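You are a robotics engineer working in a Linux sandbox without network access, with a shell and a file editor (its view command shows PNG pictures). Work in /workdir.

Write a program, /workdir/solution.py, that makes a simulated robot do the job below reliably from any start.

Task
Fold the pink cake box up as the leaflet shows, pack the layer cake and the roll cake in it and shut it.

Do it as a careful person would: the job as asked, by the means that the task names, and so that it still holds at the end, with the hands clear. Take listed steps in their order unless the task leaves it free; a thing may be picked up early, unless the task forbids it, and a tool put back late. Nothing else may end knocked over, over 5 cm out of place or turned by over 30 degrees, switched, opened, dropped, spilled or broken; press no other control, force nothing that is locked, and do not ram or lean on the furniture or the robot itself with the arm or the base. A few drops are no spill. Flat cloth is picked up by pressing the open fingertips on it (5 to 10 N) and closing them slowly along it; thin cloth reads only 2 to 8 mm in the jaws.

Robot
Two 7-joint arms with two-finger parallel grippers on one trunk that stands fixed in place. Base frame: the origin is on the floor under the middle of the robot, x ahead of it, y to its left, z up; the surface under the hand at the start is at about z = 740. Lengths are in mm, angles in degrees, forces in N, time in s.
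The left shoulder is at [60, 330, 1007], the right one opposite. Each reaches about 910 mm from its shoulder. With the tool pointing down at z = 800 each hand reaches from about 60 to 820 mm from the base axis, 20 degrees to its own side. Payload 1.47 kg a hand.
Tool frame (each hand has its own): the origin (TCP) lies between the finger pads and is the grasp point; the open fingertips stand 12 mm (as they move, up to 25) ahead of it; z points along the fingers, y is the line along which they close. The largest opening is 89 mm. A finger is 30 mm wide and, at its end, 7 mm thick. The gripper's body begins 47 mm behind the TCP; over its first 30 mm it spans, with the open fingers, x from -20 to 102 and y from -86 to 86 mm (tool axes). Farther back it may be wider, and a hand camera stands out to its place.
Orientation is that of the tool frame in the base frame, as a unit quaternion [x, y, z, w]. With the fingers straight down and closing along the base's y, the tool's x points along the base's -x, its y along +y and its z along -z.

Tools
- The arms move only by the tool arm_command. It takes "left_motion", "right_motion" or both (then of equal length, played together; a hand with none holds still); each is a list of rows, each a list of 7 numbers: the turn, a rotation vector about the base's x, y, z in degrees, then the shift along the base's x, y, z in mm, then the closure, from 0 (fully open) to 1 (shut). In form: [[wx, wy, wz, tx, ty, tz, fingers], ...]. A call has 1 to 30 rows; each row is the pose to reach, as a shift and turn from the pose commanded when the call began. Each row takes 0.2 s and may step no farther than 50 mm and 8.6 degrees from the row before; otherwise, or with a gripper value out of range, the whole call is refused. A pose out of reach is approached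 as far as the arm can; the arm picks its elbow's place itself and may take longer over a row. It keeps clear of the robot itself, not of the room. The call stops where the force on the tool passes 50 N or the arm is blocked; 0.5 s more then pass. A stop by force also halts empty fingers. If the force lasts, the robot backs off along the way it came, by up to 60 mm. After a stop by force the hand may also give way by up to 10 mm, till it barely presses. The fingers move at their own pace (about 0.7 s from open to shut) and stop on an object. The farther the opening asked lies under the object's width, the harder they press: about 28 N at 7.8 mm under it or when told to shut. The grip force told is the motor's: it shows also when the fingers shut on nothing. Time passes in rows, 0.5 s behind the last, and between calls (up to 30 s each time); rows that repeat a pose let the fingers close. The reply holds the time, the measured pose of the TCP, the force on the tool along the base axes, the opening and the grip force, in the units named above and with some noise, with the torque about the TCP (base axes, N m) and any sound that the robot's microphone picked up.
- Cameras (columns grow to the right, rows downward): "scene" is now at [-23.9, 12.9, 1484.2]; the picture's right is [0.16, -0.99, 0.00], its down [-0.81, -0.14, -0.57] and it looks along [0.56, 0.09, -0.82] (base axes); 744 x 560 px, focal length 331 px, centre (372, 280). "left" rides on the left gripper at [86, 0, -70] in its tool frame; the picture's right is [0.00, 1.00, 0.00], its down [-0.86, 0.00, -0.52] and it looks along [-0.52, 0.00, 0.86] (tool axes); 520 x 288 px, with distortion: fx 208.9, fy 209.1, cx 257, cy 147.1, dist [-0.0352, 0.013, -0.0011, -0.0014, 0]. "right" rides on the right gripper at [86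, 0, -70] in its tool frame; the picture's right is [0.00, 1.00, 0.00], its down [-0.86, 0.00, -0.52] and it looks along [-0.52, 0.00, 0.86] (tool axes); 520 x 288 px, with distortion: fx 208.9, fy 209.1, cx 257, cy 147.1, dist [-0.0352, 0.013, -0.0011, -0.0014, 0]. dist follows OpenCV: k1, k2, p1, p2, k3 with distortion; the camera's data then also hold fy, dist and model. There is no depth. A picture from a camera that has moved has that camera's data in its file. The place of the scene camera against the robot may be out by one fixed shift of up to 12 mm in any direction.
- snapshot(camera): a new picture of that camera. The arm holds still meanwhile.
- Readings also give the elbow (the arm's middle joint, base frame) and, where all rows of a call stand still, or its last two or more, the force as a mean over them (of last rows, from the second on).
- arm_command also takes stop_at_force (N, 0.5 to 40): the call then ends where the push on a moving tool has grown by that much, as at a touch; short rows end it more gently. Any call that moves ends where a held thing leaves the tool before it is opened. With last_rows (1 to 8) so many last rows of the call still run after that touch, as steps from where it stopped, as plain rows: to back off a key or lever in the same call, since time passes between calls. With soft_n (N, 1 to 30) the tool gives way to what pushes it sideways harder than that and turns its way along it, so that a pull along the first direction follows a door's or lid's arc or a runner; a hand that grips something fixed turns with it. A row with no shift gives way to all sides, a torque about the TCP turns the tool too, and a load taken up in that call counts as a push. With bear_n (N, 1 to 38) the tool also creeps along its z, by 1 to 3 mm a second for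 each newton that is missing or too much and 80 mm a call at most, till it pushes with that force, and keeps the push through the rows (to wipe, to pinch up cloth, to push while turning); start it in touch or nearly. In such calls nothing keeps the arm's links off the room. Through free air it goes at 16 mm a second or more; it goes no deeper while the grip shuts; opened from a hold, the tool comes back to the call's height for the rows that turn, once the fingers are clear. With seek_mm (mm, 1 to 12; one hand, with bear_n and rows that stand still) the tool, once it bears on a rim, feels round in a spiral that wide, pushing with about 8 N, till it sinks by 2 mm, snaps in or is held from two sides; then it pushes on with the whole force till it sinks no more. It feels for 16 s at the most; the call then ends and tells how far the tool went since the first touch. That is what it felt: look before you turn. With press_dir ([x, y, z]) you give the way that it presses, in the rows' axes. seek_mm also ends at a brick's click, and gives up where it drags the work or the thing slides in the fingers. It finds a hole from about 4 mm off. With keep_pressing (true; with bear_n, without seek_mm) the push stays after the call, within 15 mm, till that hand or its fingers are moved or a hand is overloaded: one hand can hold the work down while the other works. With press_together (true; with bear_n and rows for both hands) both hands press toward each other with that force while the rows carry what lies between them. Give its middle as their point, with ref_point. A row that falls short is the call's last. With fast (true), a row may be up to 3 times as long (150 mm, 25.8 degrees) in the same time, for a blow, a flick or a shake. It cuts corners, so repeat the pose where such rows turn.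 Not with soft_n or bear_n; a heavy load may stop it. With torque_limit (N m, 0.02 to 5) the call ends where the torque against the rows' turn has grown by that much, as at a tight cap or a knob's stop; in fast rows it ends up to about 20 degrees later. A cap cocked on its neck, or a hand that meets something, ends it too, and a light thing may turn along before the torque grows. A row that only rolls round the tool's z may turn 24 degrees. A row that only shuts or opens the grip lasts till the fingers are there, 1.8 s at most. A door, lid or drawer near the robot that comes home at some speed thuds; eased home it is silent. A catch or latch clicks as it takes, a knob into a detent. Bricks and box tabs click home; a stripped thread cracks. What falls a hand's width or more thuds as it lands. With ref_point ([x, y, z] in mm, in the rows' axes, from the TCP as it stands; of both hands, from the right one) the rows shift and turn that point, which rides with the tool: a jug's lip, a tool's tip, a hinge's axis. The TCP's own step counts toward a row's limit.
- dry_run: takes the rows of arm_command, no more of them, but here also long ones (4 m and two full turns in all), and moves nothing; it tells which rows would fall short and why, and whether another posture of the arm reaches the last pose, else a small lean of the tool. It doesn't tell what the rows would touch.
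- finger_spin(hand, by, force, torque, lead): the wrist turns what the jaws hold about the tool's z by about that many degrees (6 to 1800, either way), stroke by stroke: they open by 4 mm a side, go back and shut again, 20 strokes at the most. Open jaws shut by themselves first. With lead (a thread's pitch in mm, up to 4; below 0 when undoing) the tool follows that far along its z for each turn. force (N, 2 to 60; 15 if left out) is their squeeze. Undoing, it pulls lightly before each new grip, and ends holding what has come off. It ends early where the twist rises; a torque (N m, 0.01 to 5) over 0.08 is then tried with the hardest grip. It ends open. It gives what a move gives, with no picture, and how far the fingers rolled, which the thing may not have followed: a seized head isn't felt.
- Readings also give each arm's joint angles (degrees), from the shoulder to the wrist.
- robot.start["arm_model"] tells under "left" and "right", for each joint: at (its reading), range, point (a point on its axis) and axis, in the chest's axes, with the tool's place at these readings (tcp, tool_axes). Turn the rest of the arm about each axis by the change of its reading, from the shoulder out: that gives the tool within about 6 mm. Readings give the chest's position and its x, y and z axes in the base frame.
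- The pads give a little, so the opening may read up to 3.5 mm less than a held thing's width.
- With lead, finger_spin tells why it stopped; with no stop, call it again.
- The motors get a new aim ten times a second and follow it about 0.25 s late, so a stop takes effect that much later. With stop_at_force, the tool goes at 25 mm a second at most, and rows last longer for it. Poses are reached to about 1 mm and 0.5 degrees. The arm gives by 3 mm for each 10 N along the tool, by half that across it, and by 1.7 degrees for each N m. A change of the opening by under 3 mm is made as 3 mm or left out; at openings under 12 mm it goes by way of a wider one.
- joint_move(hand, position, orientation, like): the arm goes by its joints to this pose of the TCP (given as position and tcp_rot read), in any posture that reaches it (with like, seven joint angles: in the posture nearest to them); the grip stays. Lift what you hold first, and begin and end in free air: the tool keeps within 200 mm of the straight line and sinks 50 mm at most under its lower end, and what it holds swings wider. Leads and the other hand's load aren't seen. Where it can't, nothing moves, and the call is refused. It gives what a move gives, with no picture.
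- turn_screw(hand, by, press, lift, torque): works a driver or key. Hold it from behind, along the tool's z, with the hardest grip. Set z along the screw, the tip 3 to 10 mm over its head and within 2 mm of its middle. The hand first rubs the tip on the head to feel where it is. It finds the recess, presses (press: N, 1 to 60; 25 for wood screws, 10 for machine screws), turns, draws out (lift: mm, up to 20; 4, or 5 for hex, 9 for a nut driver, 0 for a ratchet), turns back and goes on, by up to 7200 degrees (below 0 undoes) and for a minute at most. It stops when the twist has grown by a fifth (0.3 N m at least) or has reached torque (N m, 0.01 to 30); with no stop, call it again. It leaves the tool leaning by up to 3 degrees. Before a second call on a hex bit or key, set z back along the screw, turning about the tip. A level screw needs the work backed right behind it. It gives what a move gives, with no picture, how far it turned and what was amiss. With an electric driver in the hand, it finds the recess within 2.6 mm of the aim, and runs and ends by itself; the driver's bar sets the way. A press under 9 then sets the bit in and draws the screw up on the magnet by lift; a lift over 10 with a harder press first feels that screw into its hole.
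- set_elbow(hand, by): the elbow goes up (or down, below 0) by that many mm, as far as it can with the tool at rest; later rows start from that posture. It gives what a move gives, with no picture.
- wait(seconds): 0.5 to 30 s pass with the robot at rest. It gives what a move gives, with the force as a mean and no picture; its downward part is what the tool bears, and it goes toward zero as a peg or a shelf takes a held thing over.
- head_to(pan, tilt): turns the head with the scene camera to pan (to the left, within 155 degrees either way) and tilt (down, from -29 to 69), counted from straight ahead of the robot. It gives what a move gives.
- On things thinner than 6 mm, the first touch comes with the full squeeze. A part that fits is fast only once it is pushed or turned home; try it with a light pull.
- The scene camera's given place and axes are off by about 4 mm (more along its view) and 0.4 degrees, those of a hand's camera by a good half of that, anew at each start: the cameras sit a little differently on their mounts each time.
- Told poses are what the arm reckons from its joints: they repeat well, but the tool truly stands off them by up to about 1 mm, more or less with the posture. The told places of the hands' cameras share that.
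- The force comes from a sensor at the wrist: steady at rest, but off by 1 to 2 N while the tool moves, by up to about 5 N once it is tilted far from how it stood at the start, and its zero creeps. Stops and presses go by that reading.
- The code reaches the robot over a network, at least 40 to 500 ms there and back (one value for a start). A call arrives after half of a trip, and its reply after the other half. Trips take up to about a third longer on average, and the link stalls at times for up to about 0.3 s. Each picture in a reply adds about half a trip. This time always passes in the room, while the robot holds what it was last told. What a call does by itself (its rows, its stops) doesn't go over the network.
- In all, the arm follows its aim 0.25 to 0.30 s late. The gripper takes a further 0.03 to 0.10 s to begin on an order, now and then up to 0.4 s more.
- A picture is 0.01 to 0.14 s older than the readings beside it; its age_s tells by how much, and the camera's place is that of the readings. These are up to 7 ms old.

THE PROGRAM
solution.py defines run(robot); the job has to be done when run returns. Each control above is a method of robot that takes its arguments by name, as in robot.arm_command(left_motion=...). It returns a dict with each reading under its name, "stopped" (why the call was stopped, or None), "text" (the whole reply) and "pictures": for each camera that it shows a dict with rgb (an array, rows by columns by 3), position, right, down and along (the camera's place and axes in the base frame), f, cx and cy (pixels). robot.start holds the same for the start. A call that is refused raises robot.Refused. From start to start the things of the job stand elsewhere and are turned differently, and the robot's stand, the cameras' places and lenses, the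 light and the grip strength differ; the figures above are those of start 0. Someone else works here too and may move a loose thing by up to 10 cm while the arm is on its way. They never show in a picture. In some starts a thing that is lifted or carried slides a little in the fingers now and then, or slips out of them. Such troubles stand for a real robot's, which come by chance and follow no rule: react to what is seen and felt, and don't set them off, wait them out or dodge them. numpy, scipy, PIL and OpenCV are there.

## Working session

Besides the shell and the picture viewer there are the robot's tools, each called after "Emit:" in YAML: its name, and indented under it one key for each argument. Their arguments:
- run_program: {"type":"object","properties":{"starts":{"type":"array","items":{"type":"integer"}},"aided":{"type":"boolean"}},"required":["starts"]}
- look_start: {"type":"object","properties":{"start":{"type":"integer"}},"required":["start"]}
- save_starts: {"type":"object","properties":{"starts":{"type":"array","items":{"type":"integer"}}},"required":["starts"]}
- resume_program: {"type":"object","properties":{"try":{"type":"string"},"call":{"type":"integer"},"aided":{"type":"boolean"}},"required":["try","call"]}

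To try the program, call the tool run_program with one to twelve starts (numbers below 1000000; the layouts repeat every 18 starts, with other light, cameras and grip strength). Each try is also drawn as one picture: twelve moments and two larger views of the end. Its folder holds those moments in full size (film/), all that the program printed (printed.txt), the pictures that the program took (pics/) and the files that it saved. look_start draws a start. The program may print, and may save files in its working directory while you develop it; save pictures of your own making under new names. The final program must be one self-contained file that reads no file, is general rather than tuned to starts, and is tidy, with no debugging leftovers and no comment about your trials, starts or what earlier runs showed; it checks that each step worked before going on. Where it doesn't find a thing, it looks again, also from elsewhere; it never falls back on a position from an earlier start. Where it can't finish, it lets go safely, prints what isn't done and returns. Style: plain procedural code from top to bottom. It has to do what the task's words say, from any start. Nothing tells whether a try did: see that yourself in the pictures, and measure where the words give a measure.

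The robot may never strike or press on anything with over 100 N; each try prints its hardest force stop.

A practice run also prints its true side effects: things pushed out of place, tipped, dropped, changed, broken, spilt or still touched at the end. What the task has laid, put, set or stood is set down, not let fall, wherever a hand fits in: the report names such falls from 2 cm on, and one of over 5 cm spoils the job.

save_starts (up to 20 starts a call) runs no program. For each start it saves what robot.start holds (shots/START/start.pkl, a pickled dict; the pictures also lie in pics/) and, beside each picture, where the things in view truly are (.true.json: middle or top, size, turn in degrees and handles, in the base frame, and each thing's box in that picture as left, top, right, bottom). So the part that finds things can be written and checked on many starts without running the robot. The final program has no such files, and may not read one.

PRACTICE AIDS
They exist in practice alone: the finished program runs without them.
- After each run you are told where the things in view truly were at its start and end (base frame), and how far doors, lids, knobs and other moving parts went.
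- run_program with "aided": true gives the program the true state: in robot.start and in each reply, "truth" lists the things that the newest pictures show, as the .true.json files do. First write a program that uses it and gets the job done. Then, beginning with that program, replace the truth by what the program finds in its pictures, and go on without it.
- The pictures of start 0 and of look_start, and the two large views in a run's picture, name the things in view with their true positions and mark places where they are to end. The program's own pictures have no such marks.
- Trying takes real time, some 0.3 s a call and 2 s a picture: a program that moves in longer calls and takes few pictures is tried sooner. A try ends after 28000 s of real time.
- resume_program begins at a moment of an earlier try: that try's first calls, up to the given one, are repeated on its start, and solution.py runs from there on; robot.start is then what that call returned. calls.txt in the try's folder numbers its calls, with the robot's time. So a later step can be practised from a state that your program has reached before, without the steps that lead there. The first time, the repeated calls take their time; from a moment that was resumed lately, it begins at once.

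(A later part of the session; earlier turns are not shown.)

```bash
cd /workdir && wc -l src/*.py && cat src/e_steps.py
```

```text
   92 src/a_geom.py
  192 src/b_arm.py
  104 src/c_eyes.py
  158 src/d_find.py
  100 src/dev.py
  438 src/e_steps.py
  117 src/f_run.py
 1201 total


# ---------------------------------------------------------------- laying the blank out

def push_board(s, name, direction, distance):
    """Pushes a board along one of its axes with two fingertips."""
    board = state['boards'][name]
    half = np.abs(direction @ turn(board[3])[:, :2]) @ BOARD_SIZE / 2
    yaw = s * ((s * np.degrees(np.arctan2(direction[1], direction[0])) + 135) % 180 - 135)
    start = vec(*board[:2], 5) - direction * (half + 28)
    poses = [start + (0, 0, 110), start, start + direction * (12.5 + distance), start + direction * distance,
             start + direction * distance + (0, 0, 110)]
    goals = [waypoint(tip, down(yaw), 55, (0, 0, 0)) for tip in poses]
    play({s: goals[:1]})
    play({s: goals[1:]}, mm=10)


def uncover(name):
    """Pushes a board that lies on the blank off it, the shortest way, while the other hand holds the blank."""
    board, outline = state['boards'][name], placed(BLANK, state['pose'])
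    s = 1 if board[1] > state['pose'][1] else -1
    directions = [turn(board[3] + quarter)[:, 0] for quarter in (0, 90, 180, 270)]
    distance, direction = next((d, way) for d in range(4, 400, 4) for way in directions
                               if gap(outline, board + np.r_[way * d, 0], BOARD_SIZE) > 8)
    path(-s, [((0, -s * 20, 60), down(), 0)])
    press(-s, 0, -s * 20, down(), 0, 6)
    push_board(s, name, direction, distance)
    state['pushes'].append((s, name, direction, distance))
    shift(-s, vec(0, 0, 80))
    state['boards'][name] = find_cake(name)


def overhang(v):
    """How far the front wall juts over the table's edge, all across a finger at v."""
    return state['edge'] - placed(vec((-121.5, v - 8), (-121.5, v + 8)), state['pose'])[:, 0].max()


def lifting_place():
    """The v at which the front wall juts out best for a finger to get under it."""
    return min((-70, -55, -40, -25, 25, 40, 55, 70), key=lambda v: abs(overhang(v) - 24) + 0.05 * abs(abs(v) - 50))


def drag():
    """Strokes the blank toward the table's edge with light fingertips, of whose way it follows about half."""
    pose, way = state['pose'], np.clip(max(overhang(50), overhang(-50)) - 24, -70, 40)
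    move = max((vec(way, aside, 0) for aside in range(-40, 41, 4)),
               key=lambda move: sum(min(room(pose + share * move), 10) for share in (0.2, 0.5, 1.2)) - 0.05 * abs(move[1]))
    path(-1, [((70, 0, 60), down(), 89)])
    press(-1, 70, 0, down(), 89, 1.5)
    position, R, _ = state[-1]
    play({-1: [(position + 2 * move, R, 89)]}, mm=12)
    shift(-1, vec(0, 0, 50))


# ---------------------------------------------------------------- front and back

def raise_front():
    """Folds the overhanging front wall from below, far past upright because it springs back."""
    v, R = lifting_place(), down(0, 35)
    s = 1 if placed(vec(-270, v), state['pose'])[1] < 0 else -1

    def under(angle, reach, depth=0):
        c, n = cos_sin(angle)
        return vec(-63.6 - reach * c, v, reach * n) + depth * R[:, 2] - 15.5 * R[:, 0], R
    path(-s, [((45, 0.6 * v, 60), lean(0, 10, -s * 10))])
    press(-s, 45, 0.6 * v, lean(0, 10, -s * 10), 0, 9)
    swing(s, waypoint((-150, v, 100), R))
    path(s, [under(0, 65, -30), under(0, 65, 18), under(0, 60, 18)], mm=20)
    path(s, [under(t, 59, 18) for t in range(5, 51, 5)] + [under(t, 43) for t in np.linspace(58, 148, 16)])
    call('wait', seconds=20)
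    path(s, [under(110, 46), under(75, 50), ((-100, v, 80), R), ((-110, s * 110, 130), down())])
    shift(-s, vec(0, 0, 100))


def front_pose(s, h, opening=0, u=-63.6):
    return vec(u, s * 35, h), down(-s * 90), opening


def pinch_front(s):
    path(s, [front_pose(s, 110, 49, -73), front_pose(s, 30, 49, -73)])
    path(s, [front_pose(s, 30, 27, -66), front_pose(s, 31)], hold=3)
    holds(s, 1, 3.5, 'the front wall')


def holds(s, least, most, what):
    if not least < reading(s, 'gripper_width') < most:
        raise RuntimeError('the %s hand does not hold %s' % (HAND[s], what))


def carry(s, pose):
    state['pose'] = pose
    path(s, [front_pose(s, 31.5)], mm=25, deg=5, hold=1, loaded=True)
    holds(s, 1, 3.5, 'the front wall')


def release_front(s):
    path(s, [front_pose(s, 30.5), front_pose(s, 31, 44, -66)], hold=2)
    path(s, [front_pose(s, 110, 44, -68)])


def move_box(pose):
    pinch_front(-1)
    carry(-1, pose)
    release_front(-1)


def behind_lid(s, angle, v=71):
    """Shut fingers reaching in from the side, under the tuck flap as lid and back wall turn up together."""
    c, n = cos_sin(angle)
    gap_under = 20 * abs(c) + 10 * n
    tip = vec(63.6 + 208 * c + gap_under * n, s * v, 208 * n - gap_under * c - np.interp(angle, (60, 100), (11, 0)))
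    return tip, down(-s * np.interp(angle, (30, 70), (100, 90)), 50)


def lift_lid(pose):
    """Tips the blank over the table's edge, so that the other hand gets under the lid and can bend it up."""
    def tipped(angle, opening=0, back=0):
        tip, R, _ = front_pose(-1, 31)
        return rot((0, -1, 0), angle) @ (tip - R[:, 2] * back), rot((0, -1, 0), angle) @ R, opening
    pinch_front(-1)
    carry(-1, pose)
    tip, R = vec(274, 58, 25), down(-102, 68)
    swing(1, waypoint(tip + (0, 60, 110), R))
    path(-1, [tipped(t) for t in (4, 8, 12, 15, 18)], hold=1, loaded=True)
    holds(-1, 1, 3.5, 'the front wall')
    path(1, [(tip + (10, 60, 50), R), (tip + (9, 45, 8), R), (tip, R)], mm=20)
    path(-1, [tipped(t) for t in (15, 13, 11.5)], hold=1)
    path(-1, [tipped(11.5, 36)], hold=2)
    path(-1, [tipped(11.5, 36, 60), ((10, -10, 85), lean(90, -20)), ((30, -10, 25), lean(90, -20))])
    path(-1, [((30, -10, -3), lean(90, -20))], mm=6)
    path(1, [behind_lid(1, t) for t in (*range(25, 97, 5), 85, 70, 55, 40, 28)]
         + [behind_lid(1, 28, 125), behind_lid(1, 50, 200)])
    shift(-1, vec(0, 0, 110))


def hold_side(s):
    """Presses a flat side wall onto the table with open fingers."""
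    R = lean(s * 90, 0, s * 14)
    path(s, [((0, s * 205, 90), R, 89)])
    press(s, 0, s * 188, R, 89, 4.5)


def raise_back():
    hold_side(-1)
    path(1, [behind_lid(1, 50, 200), behind_lid(1, 20, 130), behind_lid(1, 20)])
    path(1, [behind_lid(1, t) for t in range(25, 151, 5)])
    call('wait', seconds=25)
    path(1, [behind_lid(1, t) for t in (135, 120, 105, 90, 75, 62)] + [behind_lid(1, 62, 200)])
    shift(-1, vec(0, 0, 110))


def against(name, folds, u, v, R, half=(15.5, 10)):
    """Shut fingertips that touch the outside of a panel at this point of it."""
    point, axes = on_panel(name, folds, u, v)
    return point - axes[:, 2] * (1 + np.abs(axes[:, 2] @ R[:, :2]) @ half), R


def fold_ears(s):
    """Folds the ears of both walls right over, so that they spring back to a little inside the side's line."""
    def ear(wall, angle):
        name = '%s %s ear' % (HAND[s], wall)
        if wall == 'back':
            R, leaning, u = lean(s * 20, np.interp(angle, (0, 90), (-15, -30)), s * 52), (78, 86, 80, 70), 87.6
        else:
            R, leaning, u = lean(-s * 60, 0, s * 10), (78, 88, 84, 74), -87.6
        return against(name, {wall: np.interp(angle, (0, 30, 90, 160), leaning), name: angle}, u, s * 133.4, R)
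    hold_side(-s)
    for wall, ways_in, ways_out in (('back', ((20, 70, 80), (20, 40, 28), (20, 0, 0)), ((-35, 0, 10), (-60, 20, 55))),
                                    ('front', ((-20, 0, 75), (-20, 0, 0)), ((25, 0, 10), (25, 0, 60)))):
        tip, R = ear(wall, 0)
        path(s, [(tip + vec(*way) * (1, s, 1), R) for way in ways_in] + [ear(wall, t) for t in range(0, 171, 10)])
        call('wait', seconds=2)
        tip, R = ear(wall, 170)
        path(s, [(tip + vec(*way) * (1, s, 1), R) for way in ways_out])
    path(s, [((-60, s * 170, 110), R)])
    shift(-s, vec(0, 0, 110))


# ---------------------------------------------------------------- the side walls

def beside(s, corner, slant, opening=0):
    """Jaws across side s, slanting outward; corner is the (v, h) of the outer fingertip's pad."""
    c, n = cos_sin(slant)
    R = rot((-s, 0, 0), slant) @ lean(0, -np.interp(slant, (40, 65), (13, 0)))
    return vec(-32, s * (corner[0] - opening / 2 * c), corner[1] + opening / 2 * n), R, opening


def tipped_up(v, h, tilt):
    """Where a point gets to when the box is tipped about its far bottom edge."""
    c, n = cos_sin(tilt)
    return vec(-95.8 + (v + 95.8) * c - h * n, (v + 95.8) * n + h * c)


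def under_side(s, v, h, tilt):
    return beside(s, tipped_up(v, h, tilt) + 7 * vec(*cos_sin(70)) * (1, -1), 70)


def rolling(s, angle):
    """One finger stays outside the wall while the other takes the inner wall over its top.

    It pushes close to the two creases at first, so that the outer one of them gives way before the inner one.
    """
    reach = np.interp(angle, (50, 90, 115, 140, 155), (22, 17, 17, 36, 48))
    c, n = cos_sin(angle)
    inner = vec(np.interp(angle, (0, 90, 180), (96.8, 93, 90)) - reach * n, np.interp(angle, (0, 90, 180), (59, 60, 59)) + reach * c)
    outer = vec(97.5, min(46, inner[1]))
    across = inner - outer
    return beside(s, outer, np.degrees(np.arctan2(across[1], -across[0])), np.linalg.norm(across))


def roll_inner_wall(s):
    """Rolls the raised wall's inner half over the ears and seats its tabs. True if it then stands firm."""
    path(s, [beside(s, (98, 46), 80, opening) for opening in (0, 17, 34, 34)])
    path(s, [rolling(s, t) for t in range(15, 146, 5)])
    call('wait', seconds=10)
    say('rolled', s)
    path(s, [rolling(s, t) for t in (150, 155, 160)])
    path(s, [beside(s, (93.5, 13), 0)], hold=4)
    path(s, [beside(s, (98, 14), 0, 10)], hold=5)
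    say('eased', s)
    path(s, [beside(s, (105, 16), 0, 24)], hold=3)
    path(s, [beside(s, (105, 72), 0, 24), beside(s, (93, 72), 0)], hold=2)
    unloaded = reading(s, 'force')[2]
    path(s, [beside(s, (93, 64), 0), beside(s, (93, 57.5), 0)], mm=4, hold=8)
    say('pressed', s)
    firm = reading(s, 'force')[2] > unloaded + 5
    path(s, [beside(s, (93, 110), 0), beside(s, (200, 130), 0)])
    return firm


def fold_side(s):
    """Raises a side wall and rolls it over the ears.

    The other hand holds the far side, by its ears or by its finished wall, and tips the box
    so that the fingers get under the flat wall.
    """
    walled, side = -s in state['walled'], HAND[s]

    def clamp(h, opening=0, tilt=0, v=93.4):
        v, h = tipped_up(-v, h + (22.2 if walled else 2.2), tilt)
        return vec(4, s * v, h), rot((s, 0, 0), tilt) @ lean(s * 180, -8), opening

    def outside(angle, reach, tilt=0):
        c, n = cos_sin(angle)
        return under_side(s, 95.8 + reach * c + n, 1 + reach * n - c, tilt)
    tip, R, opening = clamp(4, 36, v=94)
    way_in = [(tip + (-70, -s * 20, 120), down(s * 90), opening)] + [
        (tip + offset, R, opening) for offset in ((-40, 0, 100), (-8, 0, 60), (0, 0, 4))]
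    aside = ((0, s * 230, 165), down(-s * 45, 30))
    path(-s, way_in)
    if not walled:
        path(-s, [(tip - (0, 0, 4), R, opening)], mm=3)
        path(s, [aside, behind_lid(s, 58, 200)] + [behind_lid(s, t) for t in (58, 65, 75, 85, 89, 92)])
    path(-s, [clamp(1.5, 26), clamp(2.5, 16), clamp(3)], hold=3)
    holds(-s, *((5, 8) if walled else (1, 3.5)), 'the far side')
    if not walled:
        path(s, [behind_lid(s, 80), behind_lid(s, 70), behind_lid(s, 70, 200), aside])

    path(s, [beside(s, (250, 120), 50), under_side(s, 240, -18, 12)])
    path(-s, [clamp(3.5, 0, 12)], mm=10, deg=3, hold=1, loaded=True)
    path(s, [under_side(s, v, h, 12) for v, h in ((203, -14), (200, 0), (192, 24), (176, 42), (155, 48))], mm=15)
    stages = ((45, 62, 9), (55, 52, 5), (65, 48, 2), (72, 47, 0), (80, 47, 0), (90, 47, 0))
    play({-s: [waypoint(*clamp(3.5 if tilt else 2.5, 0, tilt)) for _, _, tilt in stages],
          s: [waypoint(*outside(*stage)) for stage in stages]}, mm=6, deg=2)
    state['folds'].update({side + ' outer': 50, side + ' top': 40, side + ' inner': 55})
    for again in (False, True, True):
        if again:
            path(s, [beside(s, (200, 90), 50)] + [outside(t, 47) for t in (25, 45, 60, 72, 80, 90)], mm=15)
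        if roll_inner_wall(s):
            state['walled'].add(s)
            break
    path(-s, [clamp(8, 40, v=94)], hold=2)
    path(-s, way_in[2::-1])


# ---------------------------------------------------------------- the lid's flaps

def fold_tuck():
    """Creases the tuck flap only a little past square: its spring is what keeps the lid shut."""
    def grip(angle, opening=0, out=0):
        point, axes = on_panel('tuck', {'back': 90, 'tuck': angle}, 272.7, -66)
        z = unit(vec(0, 1, 0) - 0.2 * axes[:, 0])
        x = unit(z * (axes[:, 0] @ z) - axes[:, 0])
        return point - z * out, np.column_stack([x, np.cross(z, x), z]), opening
    pinch_front(1)
    path(-1, [((20, -220, 220), lean(0, 0, -70), 44), grip(0, 44, 130), grip(0, 44, 60), grip(0, 44)])
    path(-1, [grip(0)], hold=3)
    holds(-1, 1, 3.5, 'the tuck flap')
    path(-1, [grip(t) for t in (*range(5, 101, 5), *range(95, 59, -5))])
    path(-1, [grip(60, 36)], hold=2)
    path(-1, [grip(60, 36, 110), ((40, -220, 190), lean(0, 0, -60))])
    release_front(1)


def fold_wing(s):
    """Folds a wing of the lid right over, so that it springs back to square."""
    name = HAND[s] + ' wing'

    def wing(angle):
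        folds = {'back': np.interp(angle, (60, 160), (90, 86.5)), 'lid': np.interp(angle, (0, 20, 90, 160), (0, 8, 0, -6)), name: angle}
        return against(name, folds, 163, s * 119.5, lean(s * 20, np.interp(angle, (0, 90), (0, -30)), s * 52))
    pinch_front(-s)
    tip, R = wing(0)
    path(s, [(tip + (20, s * 80, 40), R), (tip + (20, 0, 0), R)] + [wing(t) for t in range(0, 171, 10)])
    call('wait', seconds=10)
    tip, R = wing(170)
    path(s, [(tip + (-35, 0, 0), R), (tip + (-65, s * 15, 5), R), ((-30, s * 200, 140), R)])
    release_front(-s)


# ---------------------------------------------------------------- the cakes

GRIP_OPENING = {'layer cake': 35.3, 'roll cake': 36}
TIPS_ABOVE_FOOT = {'layer cake': 9, 'roll cake': 13}


def grasp(s, name, place):
    """Comes down on a cake, looking again on the way, and grips it too gently to dent it."""
    def over(height, opening):
        return waypoint((*place[:2], height), down(s * ((s * place[3] + 135) % 180 - 135)), opening, (0, 0, 0))
    height = 135
    for _ in range(6):
        play({s: [over(height, 70)]}, hold=2)
        seen = cake_in(photograph(HAND[s]), name, place, (130, 130), 3)
        if seen is None:
            raise RuntimeError('the hand camera does not show the ' + name)
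        steady, place = np.linalg.norm(seen[:2] - place[:2]) < 7, seen
        if steady and height == 66:
            break
        height = 66 if steady or height == 135 else 135
    else:
        raise RuntimeError('the %s does not stay in place' % name)
    play({s: [over(56, 64)]})
    play({s: [over(20, 64), over(3, 64)]}, mm=6, stop_at_force=2.5)
    if tips_height(s) > BOARD_HEIGHT + 12:
        raise RuntimeError('the fingers came down on top of the ' + name)
    foot, opening = BOARD_HEIGHT if tips_height(s) > 6 else 0, GRIP_OPENING[name]
    for _ in range(3):
        play({s: [over(foot + TIPS_ABOVE_FOOT[name], 47)]}, hold=3)
        play({s: [over(foot + TIPS_ABOVE_FOOT[name] + 0.5, opening)]}, hold=4)
        if reading(s, 'gripper_force') > 1.9:
            return
        opening -= 2
    raise RuntimeError('the fingers do not feel the ' + name)


def hold_offset(s, name):
    """How far the held cake lies off the fingers' middle, along the tool's x."""
    position, R = measured(s)
    guess = vec(*position[:2], TABLE + tips_height(s) - TIPS_ABOVE_FOOT[name], np.degrees(np.arctan2(R[1, 0], R[0, 0])))
    seen = cake_in(photograph(HAND[s]), name, guess, (40, 40))
    if not holds_cake(s):
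        raise RuntimeError('the %s is not in the fingers' % name)
    return 0 if seen is None else (seen[:3] - position) @ R[:, 0]


def stow(s, name, u):
    """Takes a lifted cake round the lid's wing, lowers it into the box and lets go."""
    R, floor = down(-s * 90), 2.5 + TIPS_ABOVE_FOOT[name]

    def carry_by(*stops, **options):
        return path(s, [((u, v, floor + up), R, state[s][2]) for u, v, up in stops], loaded=True, **options)
    u_now, v_now = in_box_frame(measured(s)[0])
    carry_by((u_now, s * max(abs(v_now), 215), 40), (-60, s * 215, 40), mm=25, deg=7, hold=1)
    pose, _, filled = box_in(photograph('scene'), {})
    if filled < WELL_SEEN:
        raise RuntimeError('the box is not to be seen')
    state['pose'], v = pose, s * hold_offset(s, name)
    carry_by((-66, s * 200, 82), (-66, v, 82), (-26, v, 80), (-22, v, 64), mm=22, hold=1)
    carry_by((u - 2, v, 40), (u, v, 20), (u, v, 0), mm=15, stop_at_force=5)
    if tips_height(s) > floor + 10:
        raise RuntimeError('something is in the way of the ' + name)
    shift(s, vec(0, 0, 0), 44, hold=3)
    path(s, [((u, v, 46), R, 44)], mm=12)
    path(s, [((-24, v, 70), R, 44), ((-66, v, 100), R), ((-66, s * 150, 130), R)])


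def pack(name, u):
    """Sets a cake down across the box, or else back where it was."""
    place = find_cake(name)
    s = 1 if place[1] > state['pose'][1] else -1
    grasp(s, name, place)
    home, R, opening = state[s]
    try:
        shift(s, vec(0, 0, 30), mm=10, loaded=True)
        stow(s, name, u)
    except RuntimeError:
        if holds_cake(s):
            u_now, v_now = in_box_frame(measured(s)[0])
            way_out = ((u_now - 6, v_now), (-66, v_now), (-66, s * 215)) if abs(v_now) < 200 else ()
            path(s, [((*stop, 96), down(-s * 90), opening) for stop in way_out], mm=22, loaded=True)
            play({s: [(home + (0, 0, up), R, opening) for up in (40, 20, 0)]}, mm=20, hold=1, loaded=True)
        raise


def push_cake_back(name):
    """Pushes a cake to the back of the box, where the lid leaves the hand no room to set it down."""
    u, v = in_box_frame(state['packed'][name])
    R, start = down(-90), max(u - 38, -45)
    path(1, [((-66, 150, 110), R), ((-66, v, 100), R), ((start, v, 66), R)])
    if path(1, [((start, v, 27), R)], stop_at_force=4):
        raise RuntimeError('there is no room for the fingers before the ' + name)
    path(1, [((start + 8, v, 27), R), ((12, v, 24), lean(-90, -14)), ((4, v, 27), lean(-90, -14))], mm=8)
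    path(1, [((-24, v, 70), R), ((-66, v, 100), R), ((-66, 150, 130), R)])


# ---------------------------------------------------------------- shutting

NOSE = down(0, 55)


def on_lid(angle, reach):
    """Upright fingers on the lid's outside, at this reach from its hinge."""
    point, axes = on_panel('lid', {'back': 90, 'lid': angle}, 121.5 + reach, 0)
    return point - axes[:, 2] + (15.5, 0, 0), down()


def shut_lid():
    """The right hand lowers the lid; the left stops the box from sliding, then steers the tuck flap in."""
    def on_tuck(lid, angle, reach):
        return against('tuck', {'back': 90, 'lid': lid, 'tuck': angle}, 245.7 + reach, 0, NOSE, (15.5, 7))
    swing(1, waypoint((-130, 60, 110), NOSE))
    path(1, [((-100, 0, 35), NOSE), ((-75.5, 0, 30), NOSE)])
    path(-1, [((40, -170, 260), down()), ((120, 0, 260), down()), on_lid(-14, 108)]
         + [on_lid(t, np.interp(t, (20, 60), (108, 70))) for t in (*range(-10, 61, 5), 62)])
    path(1, [((-130, 0, 60), NOSE), ((-135, 0, 135), NOSE)]
         + [on_tuck(62, t, np.interp(t, (60, 110), (42, 36))) for t in range(25, 111, 5)])
    steps = ((65, 32), (68, 26), (71, 20), (74, 14))
    play({-1: [waypoint(*on_lid(t, 70)) for t, _ in steps],
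          1: [waypoint(*on_tuck(t, 108, reach)) for t, reach in steps]}, mm=5)
    path(1, [((-110, 0, 90), NOSE), ((-100, 25, 40), NOSE)])
    path(-1, [on_lid(t, 70) for t in (80, 86, 90)] + [((-6, 0, 57.5), down())], mm=5)
    call('wait', seconds=15)
    path(-1, [((10, 0, 85), down()), ((95, 0, 85), down()), ((95, 0, 35), down()), ((80, 0, 35), down())], mm=25)
    path(1, [((-80, 25, 36), NOSE), ((-73, 25, 36), NOSE)], mm=4, hold=10)
    path(1, [((-100, 25, 40), NOSE), ((-120, 60, 170), NOSE)])
    swing(1, park_pose(1))
    path(-1, [((95, 0, 35), down()), ((95, 0, 130), down())])
```

Emit:
resume_program:
  try: "064_start2"
  call: 205
  aided: true

```text
start 2: the program ran to its end; ended at 756 s after 90 calls; force stops 1, the hardest at 50 N; side effects: layer cake on the floor; cake box front is still touched; cake box left dust is still touched; picture: runs/075_start2/film.png
truly, at the start (base frame, mm): pink cake box middle [411.0, 98.0, 741.0], turned -60.0 degrees; layer cake middle [604.0, 328.0, 771.0], turned 33.0 degrees; pink cake box inside top [414.0, 100.0, 742.0], turned -60.0 degrees; roll cake middle [608.0, -270.0, 769.0], turned -143.0 degrees; pink cake box left lid wing middle [516.0, 287.0, 741.0], turned to -0.0 degrees (shut 90.0, open 0.0); black work board middle [604.0, 328.0, 748.0], turned 33.0 degrees; pink cake box left back ear middle [428.0, 249.0, 741.0], turned to 0.0 degrees (shut 90.0, open 0.0); pink cake box lid middle [570.0, 191.0, 741.0], turned to -0.1 degrees (shut 90.0, open 0.0); pink cake box tuck flap middle [646.0, 236.0, 741.0], turned to -0.1 degrees (shut 90.0, open 0.0); pink cake box back wall middle [491.0, 145.0, 741.0], turned to 0.0 degrees (shut 90.0, open 0.0); pink cake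 box left wall top middle [332.0, 233.0, 741.0], turned to 0.0 degrees (shut 90.0, open 0.0); pink cake box left outer wall middle [348.0, 206.0, 741.0], turned to 0.0 degrees (shut 90.0, open 0.0); pink cake box left inner wall middle [316.0, 259.0, 741.0], turned to 0.0 degrees (shut 90.0, open 0.0); pink cake box right lid wing middle [627.0, 98.0, 741.0], turned to 0.0 degrees (shut 90.0, open 0.0); pink cake box left front ear middle [271.0, 157.0, 741.0], turned to 0.0 degrees (shut 90.0, open 0.0); pink cake box right back ear middle [551.0, 39.0, 741.0], turned to -0.0 degrees (shut 90.0, open 0.0)
truly, at the end (base frame, mm): pink cake box middle [154.0, -96.0, 841.0], turned 28.0 degrees; pink cake box inside top [157.0, -98.0, 844.0], turned 28.0 degrees; roll cake middle [608.0, -270.0, 769.0], turned -143.0 degrees; pink cake box tuck flap middle [226.0, -295.0, 790.0], turned to 0.9 degrees (shut 90.0, open 0.0); pink cake box left lid wing middle [131.0, -265.0, 886.0], turned to -0.1 degrees (shut 90.0, open 0.0); pink cake box lid middle [213.0, -218.0, 831.0], turned to -0.3 degrees (shut 90.0, open 0.0); pink cake box right lid wing middle [298.0, -177.0, 777.0], turned to -10.8 degrees (shut 90.0, open 0.0); pink cake box back wall middle [199.0, -138.0, 874.0], turned to 90.4 degrees (shut 90.0, open 0.0); pink cake box left inner wall middle [90.0, -159.0, 874.0], turned to 89.6 degrees (shut 90.0, open 0.0); pink cake box left outer wall middle [86.0, -160.0, 877.0], turned to 89.5 degrees (shut 90.0, open 0.0); black work board middle [602.0, 328.0, 746.0], turned 34.0 degrees; pink cake box right back ear middle [252.0, -91.0, 806.0], turned to 89.1 degrees (shut 90.0, open 0.0); pink cake box right inner wall middle [254.0, -118.0, 746.0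], turned to 21.1 degrees (shut 90.0, open 0.0); red work board middle [608.0, -270.0, 746.0], turned -143.0 degrees; pink cake box right wall top middle [258.0, -88.0, 752.0], turned to 37.1 degrees (shut 90.0, open 0.0); pink cake box right outer wall middle [242.0, -72.0, 773.0], turned to 56.8 degrees (shut 90.0, open 0.0)
truly, parts that move: pink cake box left lid wing turns from 90 (shut) to 0 (open) degrees: -0 at the start, -1.9 to 1.4 on the way, -0.1 at the end; pink cake box left back ear turns from 90 (shut) to 0 (open) degrees: 0 at the start, -1.1 to 161.3 on the way, 89.6 at the end; pink cake box lid turns from 90 (shut) to 0 (open) degrees: -0.1 at the start, -4 to 13.6 on the way, -0.3 at the end; pink cake box tuck flap turns from 90 (shut) to 0 (open) degrees: -0.1 at the start, -0.1 to 1.9 on the way, 0.9 at the end; pink cake box back wall turns from 90 (shut) to 0 (open) degrees: 0 at the start, -1.7 to 91.6 on the way, 90.4 at the end; pink cake box left wall top turns from 90 (shut) to 0 (open) degrees: 0 at the start, -0.1 to 103.2 on the way, 89.7 at the end; pink cake box left outer wall turns from 90 (shut) to 0 (open) degrees: 0 at the start, -1.1 to 90.5 on the way, 89.5 at the end; pink cake box left inner wall turns from 90 (shut) to 0 (open) degrees: 0 at the start, 0 to 107.6 on the way, 89.6 at the end
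to pack the layer cake: the layer cake is not to be seen
732.2 arm | l [-10. 665. 318.] w0.0 e[-0.1  0.  -0.1] r0.0 q[-14, -21, 3, 128, 8, 48, -14] Fl[1, -1, -1] Fr[0, -1, 0] 
733.1 arm Fl[1, -1, -1] | r [443.   6. 317.] w0.0 e[0. 0. 0.] r0.0 q[-14, -21, 3, 128, 8, 48, -15] Fr[0, -1, 0] 
734.7 joi | l [-213.  573.  236.] w0.0  q[-21, -42, -2, 147, -1, 75, -22] Fl[0, 0, 0] | r [443.   6. 317.] w0.0  q[-14, -21, 3, 128, 8, 48, -15] Fr[0, -1, 0] 
737.0 joi | l [-213.  573.  236.] w0.0  q[-21, -41, -2, 146, -1, 75, -22] Fl[0, 0, -1] | r [ 285. -151.  236.] w0.0  q[-21, -41, -2, 146, -1, 75, -22] Fr[0, 0, 0] 
 737 pack the layer cak [153. -95. 118.] err [   8.6  -55.1 -151.1] 
      scene layer [ 283. -448.    0.   95.] err None
      scene layer [ 283. -448.    0.   95.] err None
741.3 arm | l [  9. 662. 318.] w0.0 e[ 0.2 -0.1 -0.2] r0.6 q[-14, -21, 4, 128, 7, 49, -14] Fl[1, -1, -1] Fr[0, -1, 0] 
      left layer [ 283. -448.    0.   95.] err None
745.1 arm Fl[1, -1, -1] | r [445. -10. 318.] w0.0 e[-0.6 -1.4  0.2] r0.2 q[-14, -21, 3, 128, 8, 49, -15] Fr[0, -1, 0] 
      right layer [ 283. -448.    0.   95.] err None
Trouble while trying to pack the layer cake: the layer cake is not to be seen
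746.8 arm Fl[1, -1, -1] | r [445. -10. 318.] w0.0 e[0. 0. 0.] r0.0 q[-14, -21, 3, 128, 8, 49, -15] Fr[0, -1, 0] 
747.8 arm | l [  9. 662. 318.] w0.0 e[0. 0. 0.] r0.0 q[-14, -21, 4, 128, 7, 49, -14] Fl[1, -1, -1] Fr[0, -1, 0] 
749.3 joi | l [  9. 662. 317.] w0.0  q[-14, -21, 4, 128, 7, 49, -14] Fl[1, -1, -1] | r [ 282. -163.  236.] w0.0  q[-21, -42, -2, 147, -1, 74, -22] Fr[0, -1, 1] 
750.9 joi | l [-197.  575.  235.] w0.0  q[-21, -41, -2, 146, -1, 75, -22] Fl[0, 0, 0] | r [ 283. -162.  235.] w0.0  q[-21, -41, -2, 146, -2, 75, -22] Fr[0, 0, 0] 
 750 pack the layer cak [154. -96. 118.] err [   6.5  -51.7 -151.4] 
      scene layer [ 283. -448.    0.   95.] err None
FAILED pack the layer cake it did not work in 5 tries
753.0 arm | l [-198.  573.  235.] w0.0 e[-0.1 -0.1 -0.3] r0.4 q[-21, -41, -2, 146, -1, 75, -22] Fl[0, 0, 0] Fr[0, -1, 0] 
754.0 arm Fl[0, 0, 0] | r [ 286. -162.  235.] w0.0 e[0. 0. 0.] r0.0 q[-21, -41, -2, 146, -2, 75, -22] Fr[0, -1, 0] 
755.0 joi | l [-198.  573.  235.] w0.0  q[-21, -41, -2, 146, -1, 75, -22] Fl[0, 0, 0] | r [ 286. -162.  235.] w0.0  q[-21, -41, -2, 146, -2, 75, -22] Fr[0, -1, 0] 
756.0 joi | l [-198.  573.  235.] w0.0  q[-21, -41, -2, 146, -1, 75, -22] Fl[0, 0, 0] | r [ 286. -162.  235.] w0.0  q[-21, -41, -2, 146, -2, 75, -22] Fr[0, -1, 0]
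```

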